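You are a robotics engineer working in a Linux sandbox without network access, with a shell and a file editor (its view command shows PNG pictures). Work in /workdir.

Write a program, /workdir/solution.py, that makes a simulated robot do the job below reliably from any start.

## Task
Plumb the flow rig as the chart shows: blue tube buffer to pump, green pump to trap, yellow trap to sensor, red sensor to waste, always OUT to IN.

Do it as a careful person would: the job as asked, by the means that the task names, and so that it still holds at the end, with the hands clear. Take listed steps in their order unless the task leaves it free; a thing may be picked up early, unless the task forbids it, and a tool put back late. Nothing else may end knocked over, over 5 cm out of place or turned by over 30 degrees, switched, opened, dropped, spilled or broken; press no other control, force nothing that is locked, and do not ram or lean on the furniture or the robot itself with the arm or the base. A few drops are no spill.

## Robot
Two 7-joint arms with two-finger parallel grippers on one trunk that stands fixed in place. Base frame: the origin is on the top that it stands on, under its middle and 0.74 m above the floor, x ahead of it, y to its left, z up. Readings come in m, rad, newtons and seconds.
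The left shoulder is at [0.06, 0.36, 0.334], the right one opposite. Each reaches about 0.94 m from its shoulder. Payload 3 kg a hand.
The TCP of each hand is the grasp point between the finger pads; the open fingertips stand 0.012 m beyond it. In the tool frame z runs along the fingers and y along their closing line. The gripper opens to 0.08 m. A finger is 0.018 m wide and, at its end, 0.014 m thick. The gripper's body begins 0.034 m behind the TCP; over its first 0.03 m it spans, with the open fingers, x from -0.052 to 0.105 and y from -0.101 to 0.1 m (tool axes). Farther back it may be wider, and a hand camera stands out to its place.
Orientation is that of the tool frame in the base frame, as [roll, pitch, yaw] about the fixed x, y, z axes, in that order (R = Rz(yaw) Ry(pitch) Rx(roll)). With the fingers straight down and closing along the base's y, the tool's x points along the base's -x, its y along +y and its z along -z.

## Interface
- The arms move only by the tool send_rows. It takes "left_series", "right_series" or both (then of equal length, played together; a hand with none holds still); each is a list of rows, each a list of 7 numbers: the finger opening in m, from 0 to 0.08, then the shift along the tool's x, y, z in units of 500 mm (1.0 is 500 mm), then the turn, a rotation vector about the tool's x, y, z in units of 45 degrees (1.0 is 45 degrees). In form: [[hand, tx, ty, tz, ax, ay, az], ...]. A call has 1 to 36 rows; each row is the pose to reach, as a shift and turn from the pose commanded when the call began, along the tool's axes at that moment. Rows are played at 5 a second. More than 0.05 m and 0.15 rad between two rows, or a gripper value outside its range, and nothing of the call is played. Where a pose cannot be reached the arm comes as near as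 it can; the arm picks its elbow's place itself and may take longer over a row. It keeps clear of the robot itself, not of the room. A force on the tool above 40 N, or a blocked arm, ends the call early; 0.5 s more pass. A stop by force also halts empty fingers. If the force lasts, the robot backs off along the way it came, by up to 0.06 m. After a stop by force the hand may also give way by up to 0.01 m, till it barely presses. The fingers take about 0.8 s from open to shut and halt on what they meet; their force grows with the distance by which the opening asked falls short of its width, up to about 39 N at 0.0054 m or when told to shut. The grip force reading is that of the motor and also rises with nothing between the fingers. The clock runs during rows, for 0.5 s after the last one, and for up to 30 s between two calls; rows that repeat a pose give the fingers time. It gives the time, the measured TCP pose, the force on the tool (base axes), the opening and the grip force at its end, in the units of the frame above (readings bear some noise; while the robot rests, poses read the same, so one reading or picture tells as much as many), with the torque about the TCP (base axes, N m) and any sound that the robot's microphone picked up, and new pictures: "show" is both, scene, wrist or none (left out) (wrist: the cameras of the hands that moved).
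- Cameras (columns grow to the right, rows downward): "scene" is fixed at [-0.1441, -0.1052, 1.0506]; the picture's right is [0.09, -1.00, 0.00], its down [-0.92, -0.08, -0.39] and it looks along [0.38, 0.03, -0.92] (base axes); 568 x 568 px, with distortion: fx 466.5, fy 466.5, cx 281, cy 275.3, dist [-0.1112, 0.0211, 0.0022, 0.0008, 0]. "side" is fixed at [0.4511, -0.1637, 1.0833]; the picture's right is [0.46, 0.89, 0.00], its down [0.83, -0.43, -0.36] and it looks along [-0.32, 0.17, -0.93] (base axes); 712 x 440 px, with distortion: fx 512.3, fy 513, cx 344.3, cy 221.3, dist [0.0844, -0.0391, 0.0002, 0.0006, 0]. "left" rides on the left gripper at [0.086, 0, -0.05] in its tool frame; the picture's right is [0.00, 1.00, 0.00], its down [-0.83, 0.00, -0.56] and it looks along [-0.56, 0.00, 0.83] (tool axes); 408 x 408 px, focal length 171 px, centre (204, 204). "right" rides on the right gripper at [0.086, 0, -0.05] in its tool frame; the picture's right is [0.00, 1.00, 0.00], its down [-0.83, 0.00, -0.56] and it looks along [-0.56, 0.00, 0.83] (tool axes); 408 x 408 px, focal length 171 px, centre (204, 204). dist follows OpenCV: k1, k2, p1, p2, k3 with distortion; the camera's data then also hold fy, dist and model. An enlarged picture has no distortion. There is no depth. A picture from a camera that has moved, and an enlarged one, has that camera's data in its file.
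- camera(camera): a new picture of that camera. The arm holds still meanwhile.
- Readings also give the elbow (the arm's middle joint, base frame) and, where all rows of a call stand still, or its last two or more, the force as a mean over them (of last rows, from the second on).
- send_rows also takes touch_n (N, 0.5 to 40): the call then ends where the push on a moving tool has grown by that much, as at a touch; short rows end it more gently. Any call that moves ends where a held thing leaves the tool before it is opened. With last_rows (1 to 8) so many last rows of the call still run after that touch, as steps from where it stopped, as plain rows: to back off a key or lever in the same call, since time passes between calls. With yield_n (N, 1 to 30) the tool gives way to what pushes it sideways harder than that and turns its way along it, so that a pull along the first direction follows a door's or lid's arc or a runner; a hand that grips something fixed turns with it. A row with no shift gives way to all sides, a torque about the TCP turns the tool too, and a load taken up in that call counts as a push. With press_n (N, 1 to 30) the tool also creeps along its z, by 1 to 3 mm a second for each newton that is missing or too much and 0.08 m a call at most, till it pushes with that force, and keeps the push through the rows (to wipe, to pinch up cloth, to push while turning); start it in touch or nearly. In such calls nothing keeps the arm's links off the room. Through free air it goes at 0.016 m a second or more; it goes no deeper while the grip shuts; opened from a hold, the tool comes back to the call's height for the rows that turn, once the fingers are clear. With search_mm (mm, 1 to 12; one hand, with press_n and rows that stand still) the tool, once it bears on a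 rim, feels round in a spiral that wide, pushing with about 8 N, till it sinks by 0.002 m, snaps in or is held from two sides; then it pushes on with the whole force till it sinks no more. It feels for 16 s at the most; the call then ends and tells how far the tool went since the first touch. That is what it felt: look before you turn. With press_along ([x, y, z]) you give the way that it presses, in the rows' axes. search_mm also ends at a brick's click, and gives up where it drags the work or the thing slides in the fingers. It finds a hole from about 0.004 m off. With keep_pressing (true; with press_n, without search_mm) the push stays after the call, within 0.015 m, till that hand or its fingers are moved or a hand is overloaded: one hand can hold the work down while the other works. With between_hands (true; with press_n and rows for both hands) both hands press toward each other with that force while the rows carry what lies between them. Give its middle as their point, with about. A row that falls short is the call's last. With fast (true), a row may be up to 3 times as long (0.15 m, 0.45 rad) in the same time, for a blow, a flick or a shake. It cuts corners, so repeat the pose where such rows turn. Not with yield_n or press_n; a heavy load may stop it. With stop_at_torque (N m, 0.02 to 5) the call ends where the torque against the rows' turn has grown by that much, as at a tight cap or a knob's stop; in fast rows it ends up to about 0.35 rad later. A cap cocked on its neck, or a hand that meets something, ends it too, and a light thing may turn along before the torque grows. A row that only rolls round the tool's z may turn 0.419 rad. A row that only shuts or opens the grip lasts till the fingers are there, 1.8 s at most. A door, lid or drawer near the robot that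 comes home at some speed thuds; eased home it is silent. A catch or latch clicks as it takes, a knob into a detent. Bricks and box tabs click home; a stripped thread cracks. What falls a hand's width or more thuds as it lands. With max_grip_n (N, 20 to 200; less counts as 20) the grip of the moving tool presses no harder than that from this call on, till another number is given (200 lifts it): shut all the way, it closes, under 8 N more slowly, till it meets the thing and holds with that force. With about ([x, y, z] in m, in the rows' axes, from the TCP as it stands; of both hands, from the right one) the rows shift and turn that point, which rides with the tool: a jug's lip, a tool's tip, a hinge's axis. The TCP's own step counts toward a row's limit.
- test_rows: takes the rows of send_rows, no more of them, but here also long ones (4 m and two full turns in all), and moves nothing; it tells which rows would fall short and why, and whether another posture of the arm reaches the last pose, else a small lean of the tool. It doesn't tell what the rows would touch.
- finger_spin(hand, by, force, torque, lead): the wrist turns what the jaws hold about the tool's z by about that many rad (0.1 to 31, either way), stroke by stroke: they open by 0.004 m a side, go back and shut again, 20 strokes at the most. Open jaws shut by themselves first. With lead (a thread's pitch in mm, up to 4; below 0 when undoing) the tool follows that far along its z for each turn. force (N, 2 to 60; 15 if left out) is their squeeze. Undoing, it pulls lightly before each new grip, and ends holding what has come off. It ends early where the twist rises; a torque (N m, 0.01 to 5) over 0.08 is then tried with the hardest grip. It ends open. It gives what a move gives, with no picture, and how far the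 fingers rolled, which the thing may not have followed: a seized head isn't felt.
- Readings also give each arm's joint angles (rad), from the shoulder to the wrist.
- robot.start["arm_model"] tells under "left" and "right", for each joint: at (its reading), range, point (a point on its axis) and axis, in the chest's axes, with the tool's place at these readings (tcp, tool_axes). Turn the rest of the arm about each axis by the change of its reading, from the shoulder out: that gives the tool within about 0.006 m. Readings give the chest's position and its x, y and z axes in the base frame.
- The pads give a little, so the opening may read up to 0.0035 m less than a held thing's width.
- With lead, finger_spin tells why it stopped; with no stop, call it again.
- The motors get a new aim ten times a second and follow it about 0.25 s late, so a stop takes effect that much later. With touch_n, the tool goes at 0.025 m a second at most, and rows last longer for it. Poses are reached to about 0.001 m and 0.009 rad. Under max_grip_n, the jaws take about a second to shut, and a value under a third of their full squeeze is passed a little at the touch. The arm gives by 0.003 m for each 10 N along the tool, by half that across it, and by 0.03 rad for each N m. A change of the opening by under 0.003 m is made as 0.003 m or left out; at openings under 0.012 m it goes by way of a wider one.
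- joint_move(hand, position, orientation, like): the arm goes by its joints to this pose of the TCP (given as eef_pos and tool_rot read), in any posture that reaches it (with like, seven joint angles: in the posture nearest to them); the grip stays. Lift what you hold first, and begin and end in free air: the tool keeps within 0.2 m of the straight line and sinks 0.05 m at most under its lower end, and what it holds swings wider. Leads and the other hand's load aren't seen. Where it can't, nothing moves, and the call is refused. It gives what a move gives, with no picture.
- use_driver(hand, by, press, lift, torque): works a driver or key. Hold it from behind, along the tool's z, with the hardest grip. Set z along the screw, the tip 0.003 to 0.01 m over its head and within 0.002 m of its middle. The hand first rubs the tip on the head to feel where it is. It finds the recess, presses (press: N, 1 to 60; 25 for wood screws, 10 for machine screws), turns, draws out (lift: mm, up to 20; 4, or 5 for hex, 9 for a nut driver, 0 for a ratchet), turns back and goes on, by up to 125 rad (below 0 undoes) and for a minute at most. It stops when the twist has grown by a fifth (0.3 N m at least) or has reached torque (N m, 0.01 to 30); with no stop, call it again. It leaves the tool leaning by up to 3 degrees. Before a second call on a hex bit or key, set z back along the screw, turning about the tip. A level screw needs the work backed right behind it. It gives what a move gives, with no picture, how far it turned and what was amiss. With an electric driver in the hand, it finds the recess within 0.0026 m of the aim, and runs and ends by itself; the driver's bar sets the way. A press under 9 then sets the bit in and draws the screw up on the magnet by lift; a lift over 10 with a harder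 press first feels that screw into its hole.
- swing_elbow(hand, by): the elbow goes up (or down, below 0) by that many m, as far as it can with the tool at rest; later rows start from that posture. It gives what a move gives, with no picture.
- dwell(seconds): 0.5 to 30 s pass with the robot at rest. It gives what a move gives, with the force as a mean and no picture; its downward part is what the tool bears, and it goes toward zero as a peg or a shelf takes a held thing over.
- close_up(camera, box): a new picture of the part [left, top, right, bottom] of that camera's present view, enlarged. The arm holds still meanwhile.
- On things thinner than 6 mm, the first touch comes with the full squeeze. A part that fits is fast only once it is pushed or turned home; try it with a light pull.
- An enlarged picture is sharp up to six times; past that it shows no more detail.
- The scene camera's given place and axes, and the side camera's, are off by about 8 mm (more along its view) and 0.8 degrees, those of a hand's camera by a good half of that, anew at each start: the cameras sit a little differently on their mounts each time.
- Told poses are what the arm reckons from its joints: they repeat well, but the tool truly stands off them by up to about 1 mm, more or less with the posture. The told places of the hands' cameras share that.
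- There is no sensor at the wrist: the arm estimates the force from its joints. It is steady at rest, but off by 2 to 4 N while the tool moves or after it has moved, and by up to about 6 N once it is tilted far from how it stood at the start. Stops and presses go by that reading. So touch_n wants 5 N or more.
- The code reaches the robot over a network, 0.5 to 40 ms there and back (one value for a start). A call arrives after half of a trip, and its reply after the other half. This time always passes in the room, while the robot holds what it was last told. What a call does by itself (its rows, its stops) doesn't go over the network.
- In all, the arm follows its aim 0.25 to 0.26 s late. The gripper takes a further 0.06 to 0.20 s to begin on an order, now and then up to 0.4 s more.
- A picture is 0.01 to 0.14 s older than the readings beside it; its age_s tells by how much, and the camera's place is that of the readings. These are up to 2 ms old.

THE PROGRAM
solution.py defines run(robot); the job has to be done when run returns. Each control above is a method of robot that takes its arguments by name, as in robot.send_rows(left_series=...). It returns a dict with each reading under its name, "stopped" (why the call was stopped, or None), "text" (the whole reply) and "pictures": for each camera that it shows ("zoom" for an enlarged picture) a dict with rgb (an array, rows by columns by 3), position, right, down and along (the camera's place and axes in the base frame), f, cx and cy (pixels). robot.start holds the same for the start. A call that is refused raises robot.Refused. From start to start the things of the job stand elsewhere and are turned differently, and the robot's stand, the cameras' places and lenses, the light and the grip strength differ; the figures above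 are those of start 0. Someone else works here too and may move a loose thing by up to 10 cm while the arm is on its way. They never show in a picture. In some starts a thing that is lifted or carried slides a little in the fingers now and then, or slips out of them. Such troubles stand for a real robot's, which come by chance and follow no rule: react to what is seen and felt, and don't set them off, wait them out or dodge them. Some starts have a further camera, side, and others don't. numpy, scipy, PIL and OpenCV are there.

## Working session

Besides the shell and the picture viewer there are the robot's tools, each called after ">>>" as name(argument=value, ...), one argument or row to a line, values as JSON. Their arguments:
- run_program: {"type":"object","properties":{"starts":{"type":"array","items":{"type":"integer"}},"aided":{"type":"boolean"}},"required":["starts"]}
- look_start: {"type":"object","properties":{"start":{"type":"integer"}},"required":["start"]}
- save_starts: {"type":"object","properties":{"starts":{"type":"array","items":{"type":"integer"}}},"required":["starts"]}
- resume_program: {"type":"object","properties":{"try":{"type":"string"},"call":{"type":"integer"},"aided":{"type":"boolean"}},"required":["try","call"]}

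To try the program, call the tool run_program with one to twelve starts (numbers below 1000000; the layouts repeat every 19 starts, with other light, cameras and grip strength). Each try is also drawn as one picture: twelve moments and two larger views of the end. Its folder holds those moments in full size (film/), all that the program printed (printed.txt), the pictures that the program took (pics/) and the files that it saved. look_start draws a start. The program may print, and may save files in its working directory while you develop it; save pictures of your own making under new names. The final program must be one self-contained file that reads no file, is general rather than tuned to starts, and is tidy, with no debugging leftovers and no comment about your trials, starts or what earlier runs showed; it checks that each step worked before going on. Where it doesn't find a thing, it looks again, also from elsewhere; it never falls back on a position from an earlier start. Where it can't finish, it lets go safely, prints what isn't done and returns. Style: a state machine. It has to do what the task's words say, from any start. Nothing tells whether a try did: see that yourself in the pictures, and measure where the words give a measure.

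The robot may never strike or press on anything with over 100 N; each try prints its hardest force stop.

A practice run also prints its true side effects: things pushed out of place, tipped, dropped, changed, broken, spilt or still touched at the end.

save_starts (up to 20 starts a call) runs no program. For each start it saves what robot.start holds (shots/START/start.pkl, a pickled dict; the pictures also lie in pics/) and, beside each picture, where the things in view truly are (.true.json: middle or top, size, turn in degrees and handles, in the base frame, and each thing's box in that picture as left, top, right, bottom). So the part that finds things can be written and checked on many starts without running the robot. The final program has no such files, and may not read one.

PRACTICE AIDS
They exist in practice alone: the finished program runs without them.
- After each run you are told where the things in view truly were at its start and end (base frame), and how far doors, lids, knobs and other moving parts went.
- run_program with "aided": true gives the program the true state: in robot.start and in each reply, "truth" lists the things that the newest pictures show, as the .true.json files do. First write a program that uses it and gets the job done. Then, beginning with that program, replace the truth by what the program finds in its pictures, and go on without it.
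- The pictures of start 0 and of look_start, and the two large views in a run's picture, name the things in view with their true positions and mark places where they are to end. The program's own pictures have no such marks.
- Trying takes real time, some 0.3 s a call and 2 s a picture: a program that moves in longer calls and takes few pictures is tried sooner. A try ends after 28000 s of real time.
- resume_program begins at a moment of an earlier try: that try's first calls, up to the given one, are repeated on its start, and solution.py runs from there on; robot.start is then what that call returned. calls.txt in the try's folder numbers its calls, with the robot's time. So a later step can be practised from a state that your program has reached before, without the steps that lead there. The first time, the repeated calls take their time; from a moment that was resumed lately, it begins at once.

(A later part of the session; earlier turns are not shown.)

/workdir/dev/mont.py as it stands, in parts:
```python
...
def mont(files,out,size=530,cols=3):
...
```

```bash
cd /workdir; ls; ls dev runs; cat dev/lib.py; cat dev/e9.py; cat dev/geo.py
```

```text
dev
pics
runs
shots
solution.py
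start0
v
dev:
ba.py
ba0.pkl
chk.py
e1.py
e2.py
e3.py
e4.py
e5.py
e6.py
e7.py
e8.py
e9.py
geo.py
ik.py
kin.py
lib.py
mont.py

runs:
002_start0
003_start0
004_start0
005_start0
006_start0
007_start0
009_start0
010_start0
011_start0
012_start10
012_start11
012_start14
012_start15
012_start2
012_start3
012_start6
012_start9
import numpy as np, cv2, pickle
from scipy.spatial.transform import Rotation as Rot
R0=np.diag([-1.,1.,-1.])
def ori(yaw=0.,tilt=0.,roll=0.):
    return Rot.from_euler('ZYX',[yaw,-tilt,roll],degrees=True).as_matrix()@R0
class Bot:
    def __init__(s,robot):
        s.r=robot; s.last=dict(robot.start); s.grip={h:s.last[h+'_width'] for h in('left','right')}; s.log=[]
    def pose(s,h):
        return np.array(s.last[h+'_eef_pos']),Rot.from_euler('xyz',s.last[h+'_tool_rot']).as_matrix()
    def upd(s,r):
        s.last.update({k:v for k,v in r.items() if k!='pictures'}); return r
    def rows(s,h,way,step=0.03,turn=0.12):
        p0,R0_=s.pose(h); rows=[]; p,R=p0,R0_
        for w in way:
            q,Q=np.array(w[0],float),w[1]
            if len(w)>2: s.grip[h]=w[2]
            rv=Rot.from_matrix(R.T@Q).as_rotvec()
            n=max(1,int(np.ceil(max(np.linalg.norm(q-p)/step,np.linalg.norm(rv)/turn))))
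            for i in range(1,n+1):
                pi=p+(q-p)*i/n; Ri=R@Rot.from_rotvec(rv*i/n).as_matrix()
                rows.append((s.grip[h],pi,Ri))
            p,R=q,Q
        return rows
    def enc(s,h,rows):
        p0,R=s.pose(h)
        return [[float(g)]+(R.T@(p-p0)/0.5).tolist()+(Rot.from_matrix(R.T@Q).as_rotvec()/(np.pi/4)).tolist() for g,p,Q in rows]
    def go(s,h,*way,step=0.03,turn=0.12,**kw):
        rows=s.rows(h,way,step,turn)
        for i in range(0,len(rows),36):
            r=s.upd(s.r.send_rows(**{h+'_series':s.enc(h,rows[i:i+36])},**kw))
            if r['stopped']: break
        p,R=s.pose(h)
        print('go',h,'t',r['time_s'],'p',p,'err',np.round((p-rows[-1][1])*1000,1),np.round(Rot.from_matrix(R@rows[-1][2].T).as_rotvec(degrees=True),2),'F',r[h+'_contact_force'],'w',r[h+'_width'],r[h+'_grasp_force'],'stop',r['stopped'])
        extra=[l for l in r['text'].split('\n') if not l.startswith(("left_","right_","chest","time_s")) and "joints allow" not in l]
        if extra: print('   ',extra)
        return r
    def shot(s,cam,box=None,tag=''):
        r=s.r.close_up(camera=cam,box=[int(b) for b in box]) if box is not None else s.r.camera(camera=cam)
        p=r['pictures']['zoom' if box is not None else cam]
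        s.log.append(dict(p,cam=cam,tag=tag,poses={h:s.pose(h) for h in('left','right')},truth=r.get('truth'),last={k:v for k,v in s.last.items() if k not in('pictures','truth')}))
        return p
    def save(s): pickle.dump(s.log,open('log.pkl','wb'))
def box_for(b,h,pts):
    p,R=b.pose(h); c=p+R@np.array([0.086,0,-0.05]); C=np.array([[0,1,0],[-0.8267,0,-0.5627],[-0.5627,0,0.8267]])@R.T
    d=(np.array(pts)-c)@C.T; uv=np.clip(204+171.2*d[:,:2]/d[:,2:],0,408)
    lo,hi=uv.min(0),uv.max(0); s=min(max(hi-lo),408); m=np.clip((lo+hi)/2,s/2,408-s/2)
    return [m[0]-s/2,m[1]-s/2,m[0]+s/2,m[1]+s/2]
def run(robot):
    b=Bot(robot); T=robot.start['truth']
    y0=0.05 if robot.start['right_eef_pos'][1]>-0.08 else 0
    for h,s in (('left',-1),('right',1)):
        p,_=b.pose(h); b.go(h,([min(p[0],0.55),p[1],0.42],ori()),([0.42,-0.40*s,0.42],ori()),step=0.045)
    for h,s,col in (('left',-1,'green'),('right',1,'yellow')):
        b.go(h,([0.27,-0.1*s,0.34],ori()),([0.24,0.0,0.26],ori(0,-5)),step=0.045)
        b.shot(h,tag='wide')
        for p,R in [([0.22,y0-0.03*s,0.11],ori(30*s,10)),([0.22,y0+0.04*s,0.11],ori(-25*s,10)),([0.225,y0+0.16*s,0.10],ori(0,22)),([0.22,y0+0.10*s,0.16],ori(0,-10,-15*s))]:
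            b.go(h,(p,R),step=0.045,turn=0.14)
            b.shot(h,[64,64,344,344],tag='cal')
        for c in (col,'blue' if s<0 else 'red'):
            yc=np.mean([t['centre'][1] for t in T if t['name']==c+' connector'])
            ym=s*np.clip(s*yc,0.01,0.12)
            pts=[[x,yc+d,0] for x in (0.08,0.28) for d in(-0.11,0.11)]
            for p,R in [([0.20,ym+0.09*s,0.16],ori(0,0)),([0.26,ym,0.18],ori(0,-20)),([0.20,ym-0.09*s,0.16],ori(0,0))]:
                b.go(h,(p,R),step=0.045,turn=0.14)
                b.shot(h,box_for(b,h,pts),tag='near '+c)
        b.go(h,([0.27,-0.1*s,0.34],ori()),([0.42,-0.40*s,0.42],ori()),step=0.045)
    b.save()
import numpy as np, pickle, cv2
np.set_printoptions(precision=4,suppress=True,linewidth=160)
def ray(p,u,v):
    if 'dist' in p:
        K=np.array([[p['f'],0,p['cx']],[0,p['fy'],p['cy']],[0,0,1]])
        x,y=cv2.undistortPoints(np.array([[[u,v]]],float),K,np.array(p['dist']))[0,0]
    else: x,y=(u-p['cx'])/p['f'],(v-p['cy'])/p['f']
    d=p['along']+x*p['right']+y*p['down']; return np.array(p['position']),d/np.linalg.norm(d)
def tri(*rs):
    A=np.zeros((3,3));b=np.zeros(3)
    for o,d in rs:
        M=np.eye(3)-np.outer(d,d);A+=M;b+=M@o
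    X=np.linalg.solve(A,b); return X,np.array([np.linalg.norm(np.cross(X-o,d)) for o,d in rs])
def proj(p,X):
    d=np.array(X)-p['position']; return np.array([p['cx']+p['f']*(d@p['right'])/(d@p['along']),p['cy']+p['f']*(d@p['down'])/(d@p['along'])])
def plane(p,u,v,n,c):
    o,d=ray(p,u,v); n=np.array(n,float); return o+d*(c-o@n)/(d@n)
from scipy.spatial.transform import Rotation as Rot
def corr(p,c):
    R=p['poses'][p['cam']][1]
    dR=R@Rot.from_rotvec(c[3:]).as_matrix()@R.T
    q=dict(p); q['position']=p['position']+R@c[:3]
    for k in('right','down','along'): q[k]=dR@p[k]
    q['cx']=p['cx']-0.5; q['cy']=p['cy']-0.5
    return q
def projN(p,X):
    d=X-p['position']; z=d@p['along']
    return np.stack([p['cx']+p['f']*(d@p['right'])/z,p['cy']+p['f']*(d@p['down'])/z],-1)
def rect(p,o,eu,ev,nu,nv,res):
    u,v=np.meshgrid((np.arange(nu)-(nu-1)/2)*res,(np.arange(nv)-(nv-1)/2)*res)
    m=projN(p,np.array(o)+u[...,None]*np.array(eu)+v[...,None]*np.array(ev)).astype(np.float32)
    return cv2.remap(p['rgb'],m[...,0],m[...,1],cv2.INTER_CUBIC)
def grid(im,res,step=0.01,col=(0,255,255)):
    im=im.copy(); h,w=im.shape[:2]; o=im.copy()
    for k in range(-100,100):
        x=int(round((w-1)/2+k*step/res)); y=int(round((h-1)/2+k*step/res))
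        cv2.line(o,(x,0),(x,h),col if k else (255,0,255),1); cv2.line(o,(0,y),(w,y),col if k else (255,0,255),1)
    return cv2.addWeighted(im,0.65,o,0.35,0)
```

```bash
cd /workdir; cat dev/ba.py; cat dev/kin.py; cat dev/ik.py; cat dev/mont.py; nproc; free -g
```

```text
import sys; sys.path.insert(0,'dev')
from geo import *
from scipy.optimize import least_squares
from scipy.spatial.transform import Rotation as Rot
L=pickle.load(open('runs/006_start0/log.pkl','rb'))
def corr(p,c):
    R=p['poses'][p['cam']][1]
    dR=R@Rot.from_rotvec(c[3:]).as_matrix()@R.T
    q=dict(p); q['position']=p['position']+R@c[:3]
    for k in('right','down','along'): q[k]=dR@p[k]
    return q
def projN(p,X):
    d=X-p['position']; z=d@p['along']
    return np.stack([p['cx']+p['f']*(d@p['right'])/z,p['cy']+p['f']*(d@p['down'])/z],-1)
def rect(p,o,eu,ev,nu,nv,res):
    u,v=np.meshgrid((np.arange(nu)-(nu-1)/2)*res,(np.arange(nv)-(nv-1)/2)*res)
    m=projN(p,o+u[...,None]*eu+v[...,None]*ev).astype(np.float32)
    return cv2.remap(p['rgb'],m[...,0],m[...,1],cv2.INTER_CUBIC)
res=0.00025
r=np.hypot(*np.meshgrid(np.arange(-44,45),np.arange(-44,45)))*res
T=cv2.GaussianBlur(np.where(r<0.0035,0.2,np.where(r<0.008,0.6,1.)).astype(np.float32),(0,0),1.5)
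ys=np.array([0.21,0.132,0.08,0.027,-0.025,-0.078,-0.13,-0.21])
P=np.c_[np.full(8,0.284),ys,np.full(8,0.047)]
C={'left':np.zeros(6),'right':np.zeros(6)}
for it in range(3):
    obs=[]
    for p in L:
        if p['cam']=='scene' or p['tag']=='survey': continue
        q=corr(p,C[p['cam']])
        for k in range(8):
            uv=projN(q,P[k])
            if not(20<uv[0]<388 and 20<uv[1]<388): continue
            n=89+2*(44 if it==0 else 16)
            g=cv2.cvtColor(rect(q,P[k],np.array([0,-1,0]),np.array([0,0,-1]),n,n,res),cv2.COLOR_RGB2GRAY).astype(np.float32)
            M=cv2.matchTemplate(g,T,cv2.TM_CCOEFF_NORMED); _,s,_,(i,j)=cv2.minMaxLoc(M)
            if s<0.9 or min(i,j)<1 or max(i,j)>len(M)-2: continue
            di=0.5*(M[j,i-1]-M[j,i+1])/(M[j,i-1]-2*M[j,i]+M[j,i+1]); dj=0.5*(M[j-1,i]-M[j+1,i])/(M[j-1,i]-2*M[j,i]+M[j+1,i])
            c=(len(M)-1)/2
            X=P[k]+np.array([0,-(i+di-c),-(j+dj-c)])*res
            obs.append((p,k,projN(q,X),s))
    def f(x):
        Cx={'left':x[:6],'right':x[6:12]}; Px=x[12:36].reshape(8,3); out=[]
        for p,k,uv,s in obs:
            q=corr(p,Cx[p['cam']]); out.append((projN(q,Px[k])-uv+x[36])/p['f']*np.linalg.norm(Px[k]-q['position'])*1000)
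        return np.r_[np.concatenate(out),x[:12]/np.tile([.005]*3+[.008]*3,2)*0.2]
    s=least_squares(f,np.r_[C['left'],C['right'],P.ravel(),0],loss='soft_l1',f_scale=0.3,x_scale=0.001)
    C={'left':s.x[:6],'right':s.x[6:12]}; P=s.x[12:36].reshape(8,3)
    print(len(obs),np.sqrt(np.mean(s.fun**2)),C,s.x[36]); 
print(P,np.diff(P[:,1]))
i=0
import collections
D=collections.defaultdict(list)
for n,(p,k,uv,sc) in enumerate(obs): D[id(p)].append(s.fun[2*n:2*n+2])
for k,v in D.items(): print(len(v),np.mean(v,0),np.std(v,0))
pickle.dump((C,P),open('dev/ba0.pkl','wb'))
ims=[]
for i in (2,8,10,12,22,24):
    p=L[i]; q=corr(p,C[p['cam']])
    ims.append(rect(q,np.array([P[:,0].mean(),0,0.047]),np.array([0,-1,0]),np.array([0,0,-1]),1801,331,0.0003))
cv2.imwrite('v/a.png',np.vstack(ims[:5])[...,::-1])
import numpy as np,pickle
from scipy.spatial.transform import Rotation as Rot
np.set_printoptions(precision=3,suppress=True,linewidth=170)
S=pickle.load(open('/workdir/shots/0/start.pkl','rb'))
def fk(h,q,full=False):
    m=S['arm_model'][h]; R=np.eye(3); t=np.array([0,0,0.334]); pts=[];axs=[]
    for a,p,d in zip(m['axis'],m['point'],np.array(q)-m['at']):
        a=np.array(a);p=np.array(p); pts.append(R@p+t); axs.append(R@a)
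        Q=Rot.from_rotvec(a*d).as_matrix(); t=t+R@(p-Q@p); R=R@Q
    p=R@np.array(m['tcp'])+t; Rt=R@np.array(m['tool_axes']).T
    return (p,Rt,np.array(pts),np.array(axs)) if full else (p,Rt)
if __name__=='__main__':
    for run in ('006','007'):
        L=pickle.load(open(f'runs/{run}_start0/log.pkl','rb')); prev=None
        for p in L:
            if p['cam'] in('left','right'):
                h=p['cam']; q=p['last'][h+'_joint angles']
                if q==prev: continue
                prev=q
                P,R,pts,ax=fk(h,q,True)
                print(h,p['poses'][h][0],np.array(q),'elbow',np.array(p['last'][h+'_elbow']),'wrist',pts[5],(P-p['poses'][h][0])*1000)
import sys; sys.path.insert(0,'dev')
from kin import *
from lib import ori
from scipy.optimize import least_squares
rng=np.array(S['arm_model']['right']['range'])
def ik(h,p,R,q0,q3):
    def f(q):
        P,Q=fk(h,q); return np.r_[(P-p)*5,Rot.from_matrix(Q@R.T).as_rotvec(),(q[2]-q3)]
    s=least_squares(f,q0); return s.x,s.cost
if __name__=='__main__':
  for p,R in [([0.25,0.05,0.22],ori(0,10)),([0.25,0.1,0.22],ori(0,10)),([0.265,0.274,0.055],ori(0,25)),([0.265,0.274,0.055],ori(0,25,15)),([0.265,0.274,0.055],ori(0,25,-15)),([0.23,0.0,0.015],ori(0,25)),([0.265,-0.086,0.055],ori(0,25))]:
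    print(p); q=np.array([1.2,0.3,0,2.4,-0.5,0.5,1.5])
    for q3 in (0.6,0.3,0,-0.3,-0.6,-0.9):
        x,c=ik('right',np.array(p),R,q,q3); P,Q,pts,ax=fk('right',x,True); print('  ',x,round(c,5),pts[3],pts[5])
import sys,glob,cv2,numpy as np
def mont(files,out,size=530,cols=3):
    a=[]
    for x in files:
        im=cv2.imread(x) if isinstance(x,str) else x
        s=size/max(im.shape[:2]); im=cv2.resize(im,None,fx=s,fy=s,interpolation=cv2.INTER_CUBIC if s>1 else cv2.INTER_AREA)
        c=np.zeros((size,size,3),np.uint8); c[:im.shape[0],:im.shape[1]]=im[:size,:size]
        if isinstance(x,str): cv2.putText(c,x.split('/')[-1][:-4],(4,16),0,0.55,(0,0,255),2)
        a.append(c)
    while len(a)%cols: a.append(a[0]*0)
    cv2.imwrite(out,np.vstack([np.hstack(a[i:i+cols]) for i in range(0,len(a),cols)]))
if __name__=='__main__':
    size,cols=int(sys.argv[1]),int(sys.argv[2])
    mont(sys.argv[3:],'v/a.png',size,cols)
2
               total        used        free      shared  buff/cache   available
Mem:               3           0           3           0           0           3
Swap:              0           0           0
```

```bash
cd /workdir; python3 - <<'E'
import pickle,numpy as np
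np.set_printoptions(precision=2,suppress=True,linewidth=170)
for s in (3,6,10):
    L=pickle.load(open(f'runs/012_start{s}/log.pkl','rb'))
    print('start',s)
    for p in L:
        h=p['cam']
        print(h,p['tag'],p['poses'][h][0],np.array(p['last'][h+'_joint angles']),np.array(p['last'][h+'_elbow']))
    print(np.array(p['last']['left_joint angles']),p['last']['left_elbow'])
S=pickle.load(open('shots/0/start.pkl','rb'))
print(S['arm_model'])
E
cat runs/012_start10/calls.txt | head -60; cat runs/012_start10/printed.txt | cut -c1-400 | sed -n 10,24p
```

```text
start 3
left wide [0.24 0.   0.26] [ 0.23 -0.47  0.84  2.58  0.5   1.    0.7 ] [-0.04  0.32  0.64]
left cal [0.22 0.08 0.11] [ 0.28 -0.19  0.99  3.03  0.48  0.1   0.27] [0.03 0.3  0.65]
left cal [0.22 0.01 0.11] [-0.38 -0.4   1.74  2.74  0.53  0.43  1.31] [-0.03  0.23  0.62]
left cal [ 0.22 -0.11  0.1 ] [-0.71 -0.58  2.12  2.46  0.31  0.33  1.21] [-0.05  0.17  0.57]
left cal [ 0.22 -0.05  0.16] [-0.89 -0.25  2.07  2.36  0.33  1.    0.91] [0.04 0.22 0.63]
left near green [ 0.2  -0.2   0.16] [-1.   -0.5   2.29  2.07  0.53  0.8   0.98] [0.   0.16 0.59]
left near green [ 0.26 -0.12  0.18] [-1.22 -0.31  2.29  2.19  0.64  1.03  0.65] [0.07 0.2  0.62]
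left near green [ 0.2  -0.03  0.16] [-1.03  0.13  2.22  2.69 -0.2   0.54  1.36] [0.11 0.32 0.65]
left near blue [ 0.2  -0.14  0.16] [-1.01 -0.29  2.33  2.3   0.34  0.68  1.06] [0.03 0.2  0.62]
left near blue [ 0.26 -0.05  0.18] [-1.19 -0.12  2.22  2.38  0.5   0.93  0.67] [0.09 0.25 0.64]
left near blue [0.2  0.04 0.16] [-1.39  0.3   2.47  2.86 -0.36  0.55  1.42] [0.12 0.38 0.66]
right wide [0.24 0.   0.26] [ 0.61 -0.35  0.47  2.6   0.28  0.93  0.88] [ 0.01 -0.35  0.66]
right cal [0.22 0.02 0.11] [ 0.51  0.08  0.58  2.74 -0.63  0.22  1.17] [ 0.12 -0.27  0.64]
right cal [0.22 0.09 0.11] [ 0.98  0.23  0.26  2.44 -0.46  0.55  2.07] [ 0.13 -0.22  0.62]
right cal [0.23 0.21 0.1 ] [ 1.14  0.49  0.21  2.06 -0.82  0.68  1.99] [ 0.14 -0.15  0.57]
right cal [0.22 0.17 0.14] [ 0.9   0.41  0.41  2.08 -0.34  0.85  1.52] [ 0.15 -0.19  0.59]
right near yellow [0.22 0.17 0.14] [ 0.9   0.41  0.41  2.08 -0.34  0.85  1.52] [ 0.15 -0.19  0.59]
right near yellow [0.22 0.17 0.14] [ 0.9   0.41  0.41  2.08 -0.34  0.85  1.52] [ 0.15 -0.19  0.59]
right near yellow [0.2  0.03 0.16] [ 0.76 -0.08  0.48  2.68  0.08  0.53  1.17] [ 0.07 -0.3   0.66]
right near red [0.2  0.18 0.16] [ 0.84  0.31  0.48  2.19 -0.22  0.69  1.47] [ 0.14 -0.21  0.61]
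right near red [0.2  0.18 0.16] [ 0.84  0.31  0.48  2.19 -0.22  0.69  1.47] [ 0.14 -0.21  0.61]
right near red [0.2  0.03 0.16] [ 0.73 -0.08  0.51  2.68  0.08  0.54  1.17] [ 0.07 -0.3   0.65]
[-1.75  1.08  2.47  2.63 -0.58  1.5   1.07] [0.0669, 0.613, 0.54]
start 6
left wide [0.24 0.   0.26] [ 0.95 -0.32  0.13  2.6   0.15  0.91  0.98] [0.04 0.37 0.66]
left cal [0.22 0.03 0.11] [ 0.76 -0.03  0.28  2.89 -0.56  0.15  1.07] [0.1  0.3  0.65]
left cal [ 0.22 -0.04  0.11] [ 0.85  0.13  0.34  2.59 -0.48  0.49  2.06] [0.12 0.25 0.64]
left cal [ 0.23 -0.16  0.1 ] [ 1.11  0.38  0.2   2.24 -0.88  0.59  2.04] [0.13 0.18 0.6 ]
left cal [ 0.22 -0.1   0.16] [ 0.77  0.26  0.45  2.2  -0.05  1.01  1.24] [0.14 0.23 0.62]
left near green [ 0.2  -0.21  0.16] [ 0.92  0.38  0.42  2.07 -0.23  0.74  1.49] [0.15 0.19 0.6 ]
left near green [ 0.26 -0.12  0.18] [0.57 0.25 0.54 2.2  0.24 0.89 0.93] [0.16 0.25 0.62]
left near green [ 0.2  -0.03  0.16] [ 0.65 -0.09  0.59  2.68  0.1   0.53  1.16] [0.06 0.3  0.66]
left near blue [ 0.2  -0.19  0.16] [ 0.78  0.37  0.56  2.12 -0.29  0.73  1.52] [0.16 0.2  0.6 ]
left near blue [ 0.26 -0.1   0.18] [0.4  0.23 0.69 2.26 0.22 0.88 0.93] [0.16 0.26 0.63]
left near blue [ 0.2  -0.01  0.16] [ 0.48 -0.15  0.77  2.73  0.21  0.53  1.07] [0.04 0.3  0.65]
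right wide [ 0.24 -0.    0.26] [ 0.46 -0.38  0.61  2.59  0.35  0.95  0.82] [-0.01 -0.34  0.65]
right cal [ 0.22 -0.03  0.11] [ 0.12 -0.06  0.97  2.91 -0.35  0.12  0.91] [ 0.08 -0.29  0.65]
right cal [0.22 0.04 0.11] [ 0.76  0.14  0.43  2.59 -0.5   0.48  2.06] [ 0.12 -0.25  0.64]
right cal [0.23 0.16 0.1 ] [ 1.12  0.39  0.18  2.23 -0.87  0.59  2.04] [ 0.13 -0.18  0.6 ]
right cal [0.22 0.1  0.16] [ 0.79  0.26  0.44  2.2  -0.04  1.01  1.23] [ 0.14 -0.23  0.62]
right near yellow [0.2  0.21 0.16] [ 0.93  0.38  0.41  2.07 -0.22  0.74  1.48] [ 0.15 -0.19  0.6 ]
right near yellow [0.26 0.12 0.18] [0.58 0.24 0.52 2.21 0.25 0.89 0.92] [ 0.16 -0.24  0.62]
right near yellow [0.2  0.03 0.16] [ 0.66 -0.09  0.58  2.68  0.1   0.54  1.16] [ 0.06 -0.3   0.66]
right near red [0.2  0.14 0.16] [ 0.71  0.23  0.58  2.32 -0.21  0.66  1.45] [ 0.13 -0.23  0.63]
right near red [0.26 0.05 0.18] [0.42 0.07 0.61 2.41 0.34 0.88 0.78] [ 0.12 -0.28  0.64]
right near red [ 0.2  -0.04  0.16] [ 0.54 -0.32  0.71  2.87  0.41  0.56  0.88] [-0.   -0.33  0.65]
[ 0.19 -0.64 -0.22  2.43 -0.15  1.35  0.04] [-0.059, 0.4011, 0.6351]
start 10
left wide [0.24 0.   0.26] [ 0.34 -0.42  0.73  2.59  0.43  0.96  0.77] [-0.03  0.33  0.65]
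left cal [0.22 0.03 0.11] [-0.02 -0.09  1.17  2.91 -0.16  0.12  0.78] [0.07 0.28 0.65]
left cal [ 0.22 -0.04  0.11] [-0.72 -0.3   2.04  2.61  0.23  0.44  1.56] [0.01 0.22 0.62]
left cal [ 0.22 -0.16  0.1 ] [-0.9  -0.59  2.27  2.29  0.15  0.41  1.33] [-0.03  0.15  0.57]
left cal [ 0.22 -0.1   0.16] [-1.18 -0.32  2.38  2.2   0.32  1.04  0.95] [0.05 0.19 0.62]
left near green [ 0.2  -0.21  0.16] [-1.32 -0.4   2.63  2.07  0.28  0.75  1.15] [0.05 0.17 0.6 ]
left near green [ 0.26 -0.12  0.18] [-1.38 -0.29  2.45  2.17  0.59  1.01  0.68] [0.08 0.2  0.62]
left near green [ 0.2  -0.03  0.16] [-1.15  0.1   2.35  2.68 -0.15  0.54  1.34] [0.1  0.31 0.65]
left near blue [ 0.2  -0.17  0.16] [-1.14 -0.33  2.45  2.22  0.32  0.69  1.09] [0.04 0.19 0.61]
left near blue [ 0.26 -0.08  0.18] [-1.33 -0.18  2.38  2.31  0.53  0.96  0.67] [0.09 0.24 0.64]
left near blue [0.2  0.01 0.16] [-1.31  0.23  2.44  2.79 -0.3   0.54  1.41] [0.11 0.35 0.66]
right wide [ 0.26 -0.07  0.32] [ 0.36 -0.69  0.56  2.67  0.4   1.14  0.63] [-0.09 -0.37  0.62]
right cal [ 0.22 -0.03  0.11] [-0.06 -0.1   1.22  2.92 -0.09  0.12  0.73] [ 0.06 -0.28  0.65]
right cal [0.22 0.04 0.11] [-0.7  -0.31  2.02  2.61  0.25  0.45  1.54] [ 0.01 -0.22  0.62]
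right cal [0.23 0.16 0.1 ] [-0.88 -0.6   2.26  2.29  0.17  0.41  1.32] [-0.03 -0.15  0.56]
right cal [0.22 0.15 0.11] [-0.95 -0.49  2.29  2.29  0.2   0.53  1.22] [-0.   -0.16  0.59]
right near yellow [0.22 0.15 0.12] [-0.95 -0.48  2.29  2.29  0.21  0.55  1.21] [-0.   -0.17  0.59]
right near yellow [0.22 0.15 0.12] [-0.95 -0.48  2.29  2.29  0.21  0.55  1.21] [-0.   -0.17  0.59]
right near yellow [0.22 0.15 0.12] [-0.95 -0.48  2.29  2.29  0.21  0.55  1.21] [-0.   -0.17  0.59]
right near red [0.22 0.15 0.12] [-0.95 -0.48  2.29  2.29  0.21  0.55  1.21] [-0.   -0.17  0.59]
right near red [0.22 0.15 0.12] [-0.95 -0.48  2.29  2.29  0.21  0.55  1.21] [-0.   -0.17  0.59]
right near red [0.22 0.15 0.12] [-0.95 -0.48  2.29  2.29  0.21  0.55  1.21] [-0.   -0.17  0.59]
[-1.7   0.87  2.58  2.68 -0.44  1.3   1.19] [0.0798, 0.5598, 0.592]
{'left': {'at': [0.30788, -0.15952, 0.08622, 2.13454, 0.01571, 1.1664, 0.38711], 'range': [[-2.86234, 2.86234], [-1.72788, 1.72788], [-2.86234, 2.86234], [0.10472, 3.03687], [-2.86234, 2.86234], [-0.57596, 3.12414], [-3.64774, 2.07694]], 'point': [[0.06, 0.36, 0.0], [0.06, 0.36, 0.0], [0.0122, 0.3752, 0.312], [0.0873, 0.3439, 0.3251], [0.4438, 0.1972, 0.2497], [0.4438, 0.1972, 0.2497], [0.5253, 0.164, 0.1427]], 'axis': [[0.0, 0.0, -1.0], [0.303, 0.953, 0.0], [0.1514, -0.0481, -0.9873], [0.3828, 0.9237, 0.0137], [-0.8512, 0.3469, 0.3938], [0.3771, 0.9262, -0.0008], [0.0007, 0.0006, 1.0]], 'slides': [False, False, False, False, False, False, False], 'tcp': [0.5252, 0.1639, 0.0427], 'tool_axes': [[-1.0, -0.0005, 0.0007], [-0.0005, 1.0, -0.0006], [-0.0007, -0.0006, -1.0]]}, 'right': {'at': [0.09338, -0.1323, 0.08203, 2.03174, 0.01117, 1.24407, 0.17191], 'range': [[-2.86234, 2.86234], [-1.72788, 1.72788], [-2.86234, 2.86234], [0.10472, 3.03687], [-2.86234,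 2.86234], [-0.57596, 3.12414], [-3.64774, 2.07694]], 'point': [[0.06, -0.36, 0.0], [0.06, -0.36, 0.0], [0.0185, -0.3639, 0.3133], [0.099, -0.3496, 0.3241], [0.4832, -0.2822, 0.2781], [0.4832, -0.2822, 0.2781], [0.5697, -0.2673, 0.1709]], 'axis': [[0.0, 0.0, 1.0], [-0.0933, 0.9956, 0.0], [-0.1314, -0.0123, 0.9913], [-0.1738, 0.9847, -0.0108], [0.9326, 0.1611, -0.3231], [-0.1702, 0.9854, -0.0002], [-0.0023, -0.0006, -1.0]], 'slides': [False, False, False, False, False, False, False], 'tcp': [0.5694, -0.2674, 0.0709], 'tool_axes': [[-1.0, 0.0008, 0.0023], [0.0008, 1.0, -0.0006], [-0.0023, -0.0006, -1.0]]}}
1 2.3 s send_rows
2 5.2 s send_rows
3 7.9 s send_rows
4 8.0 s camera
5 9.6 s send_rows
6 9.7 s close_up
7 11.6 s send_rows
8 11.6 s close_up
9 13.0 s send_rows
10 13.0 s close_up
11 14.5 s send_rows
12 14.6 s close_up
13 16.2 s send_rows
14 16.2 s close_up
15 17.5 s send_rows
16 17.5 s close_up
17 18.7 s send_rows
18 18.7 s close_up
19 20.2 s send_rows
20 20.2 s close_up
21 21.4 s send_rows
22 21.4 s close_up
23 22.6 s send_rows
24 22.6 s close_up
25 26.0 s send_rows
26 28.6 s send_rows
27 28.6 s camera
28 31.1 s send_rows
29 31.2 s close_up
30 33.1 s send_rows
31 33.1 s close_up
32 34.5 s send_rows
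33 34.5 s close_up
34 35.5 s send_rows
35 35.5 s close_up
36 36.2 s send_rows
37 36.3 s close_up
38 37.0 s send_rows
39 37.0 s close_up
40 37.8 s send_rows
41 37.8 s close_up
42 38.5 s send_rows
43 38.6 s close_up
44 39.3 s send_rows
45 39.3 s close_up
46 40.1 s send_rows
47 40.1 s close_up
48 40.9 s send_rows
    ['head pan, tilt: [0.003, 1.114]']
go left t 13.0 p [ 0.2248 -0.1604  0.1005] err [-0.2 -0.4  0.5] [ 0.03  0.23 -0.19] F [-0.7, 0.0, 1.0] w 0.08 0.1 stop None
    ['head pan, tilt: [0.003, 1.114]']
go left t 14.5 p [ 0.2191 -0.0995  0.1598] err [-0.9  0.5 -0.2] [-0.29 -0.09 -0.44] F [0.8, -0.2, 0.8] w 0.08 0.0 stop None
    ['head pan, tilt: [0.003, 1.114]']
go left t 16.2 p [ 0.2017 -0.21    0.1607] err [1.7 0.  0.7] [0.32 0.   0.49] F [0.2, 1.2, -0.3] w 0.08 0.0 stop None
    ['head pan, tilt: [0.003, 1.114]']
go left t 17.5 p [ 0.2599 -0.1206  0.1795] err [-0.1 -0.6 -0.5] [-0.35 -0.   -0.31] F [-0.4, -0.2, 0.2] w 0.08 0.2 stop None
    ['head pan, tilt: [0.003, 1.114]']
go left t 18.7 p [ 0.2004 -0.0297  0.16  ] err [0.4 0.3 0. ] [-0.09 -0.17  0.49] F [-0.3, -0.1, 0.3] w 0.08 0.1 stop None
    ['head pan, tilt: [0.003, 1.114]']
go left t 20.2 p [ 0.1992 -0.1679  0.1589] err [-0.8  0.1 -1.1] [ 0.21 -0.11 -0.03] F [0.7, 0.8, 0.2] w 0.08 0.1 stop None
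    ['head pan, tilt: [0.003, 1.114]']
go left t 21.4 p [ 0.2596 -0.0786  0.1805] err [-0.4 -0.6  0.5] [-0.57  0.4  -0.57] F [-1.2, -0.7, 0.8] w 0.08 0.0 stop None
    ['head pan, tilt: [0.003, 1.114]']
```

View /workdir/runs/012_start10/film.png

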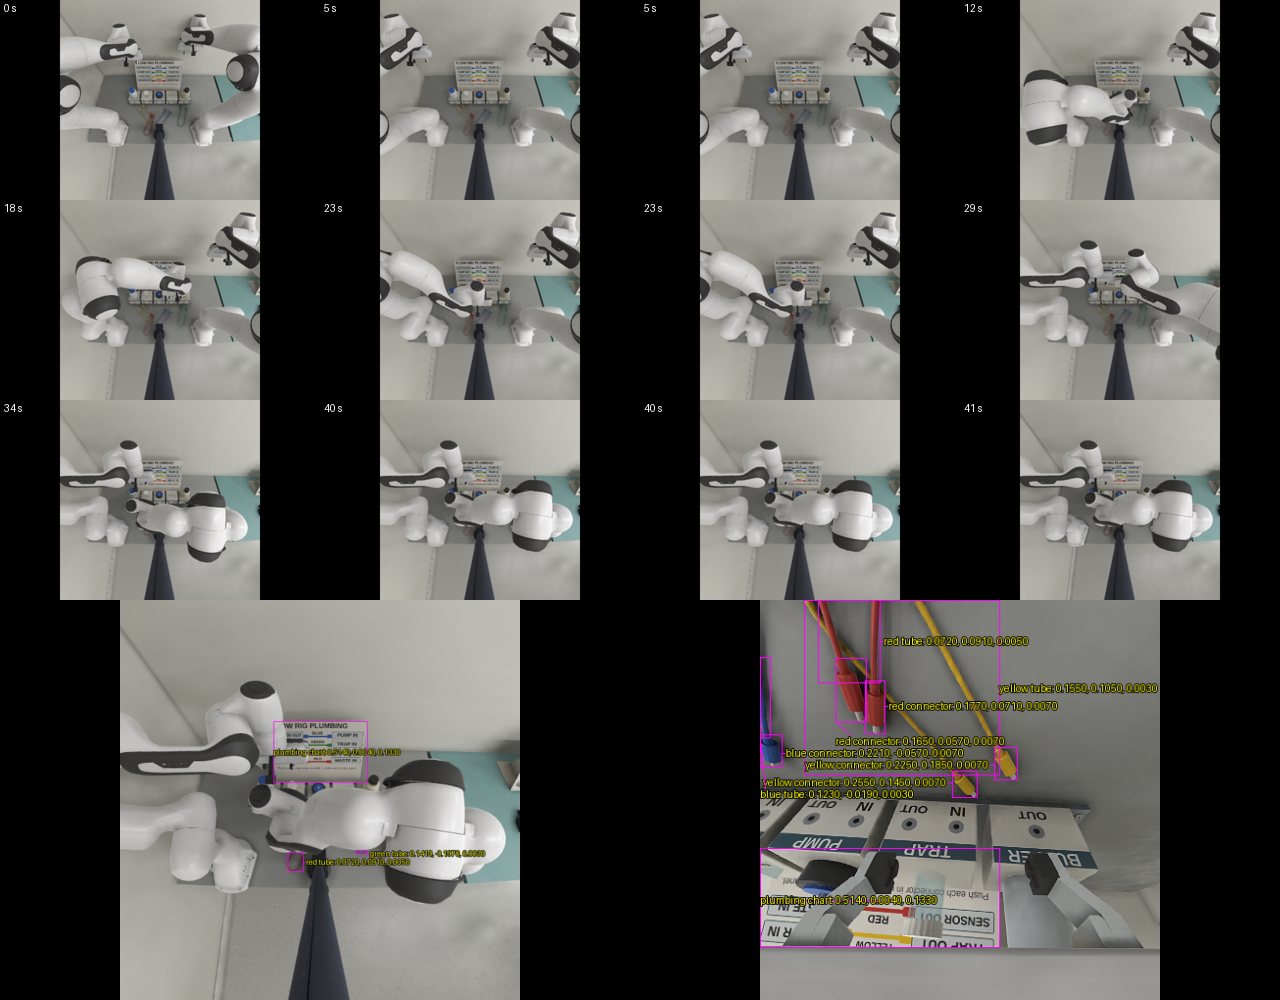

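```bash
cd /workdir; python3 - <<'E'
import sys; sys.path.insert(0,'dev')
import pickle,numpy as np
from mont import mont
ims=[]
for s in (3,6,10,15,11,2,9):
    L=pickle.load(open(f'runs/012_start{s}/log.pkl','rb'))
    ims+= [L[9]['rgb'][...,::-1]]
L=pickle.load(open(f'runs/012_start6/log.pkl','rb'))
ims+=[L[i]['rgb'][...,::-1] for i in (0,16,17,20,21)]
mont(ims,'v/a.png',408,4)
print(L[9].keys()); print(L[9]['truth'])
E
```

```text
dict_keys(['position', 'right', 'down', 'along', 'f', 'cx', 'cy', 'age_s', 'rgb', 'cam', 'tag', 'poses', 'truth', 'last'])
[{'name': 'yellow tube', 'centre': [0.084, 0.117, 0.004], 'corners': [[0.169, 0.144, 0.007], [0.141, 0.184, 0.007], [0.019, 0.096, 0.003], [0.04, 0.064, 0.006]], 'top_z': 0.007}, {'name': 'yellow connector', 'centre': [0.157, 0.195, 0.007], 'size': [0.013, 0.013, 0.042], 'yaw': -57.0, 'tilt': 90, 'foot_top_z': [0.0, 0.013]}, {'name': 'yellow connector', 'centre': [0.185, 0.154, 0.007], 'size': [0.013, 0.013, 0.042], 'yaw': -59.0, 'tilt': 90, 'foot_top_z': [0.0, 0.013]}, {'name': 'red tube', 'centre': [0.101, 0.074, 0.004], 'corners': [[0.197, 0.077, 0.007], [0.042, 0.11, 0.005], [0.032, 0.076, 0.002], [0.169, 0.027, 0.006]], 'top_z': 0.007}, {'name': 'red connector', 'centre': [0.216, 0.074, 0.007], 'size': [0.013, 0.013, 0.042], 'yaw': -99.0, 'tilt': 90, 'foot_top_z': [-0.001, 0.014]}, {'name': 'red connector', 'centre': [0.187, 0.024, 0.007], 'size': [0.013, 0.013, 0.042], 'yaw': -99.0, 'tilt': 90, 'foot_top_z': [-0.001, 0.014]}, {'name': 'blue tube', 'centre': [0.076, -0.106, 0.003], 'corners': [[0.161, -0.129, 0.007], [0.16, -0.079, 0.007], [0.01, -0.088, 0.002], [0.01, -0.126, 0.002]], 'top_z': 0.007}, {'name': 'blue connector', 'centre': [0.179, -0.079, 0.007], 'size': [0.013, 0.013, 0.042], 'yaw': -89.0, 'tilt':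 90, 'foot_top_z': [0.0, 0.013]}, {'name': 'blue connector', 'centre': [0.18, -0.129, 0.007], 'size': [0.013, 0.013, 0.042], 'yaw': -89.0, 'tilt': 90, 'foot_top_z': [0.0, 0.013]}, {'name': 'green tube', 'centre': [0.146, -0.151, 0.003], 'corners': [[0.212, -0.169, 0.007], [0.24, -0.127, 0.007], [0.077, -0.146, 0.002], [0.078, -0.175, 0.002]], 'top_z': 0.007}, {'name': 'green connector', 'centre': [0.255, -0.138, 0.007], 'size': [0.013, 0.013, 0.042], 'yaw': -124.0, 'tilt': 90, 'foot_top_z': [0.0, 0.013]}, {'name': 'green connector', 'centre': [0.228, -0.179, 0.007], 'size': [0.013, 0.013, 0.042], 'yaw': -124.0, 'tilt': 90, 'foot_top_z': [0.0, 0.013]}, {'name': 'plumbing chart', 'centre': [0.519, 0.09, 0.133], 'size': [0.42, 0.193, 0.265], 'yaw': -94.0, 'tilt': 0, 'foot_top_z': [0.0, 0.265]}]
```

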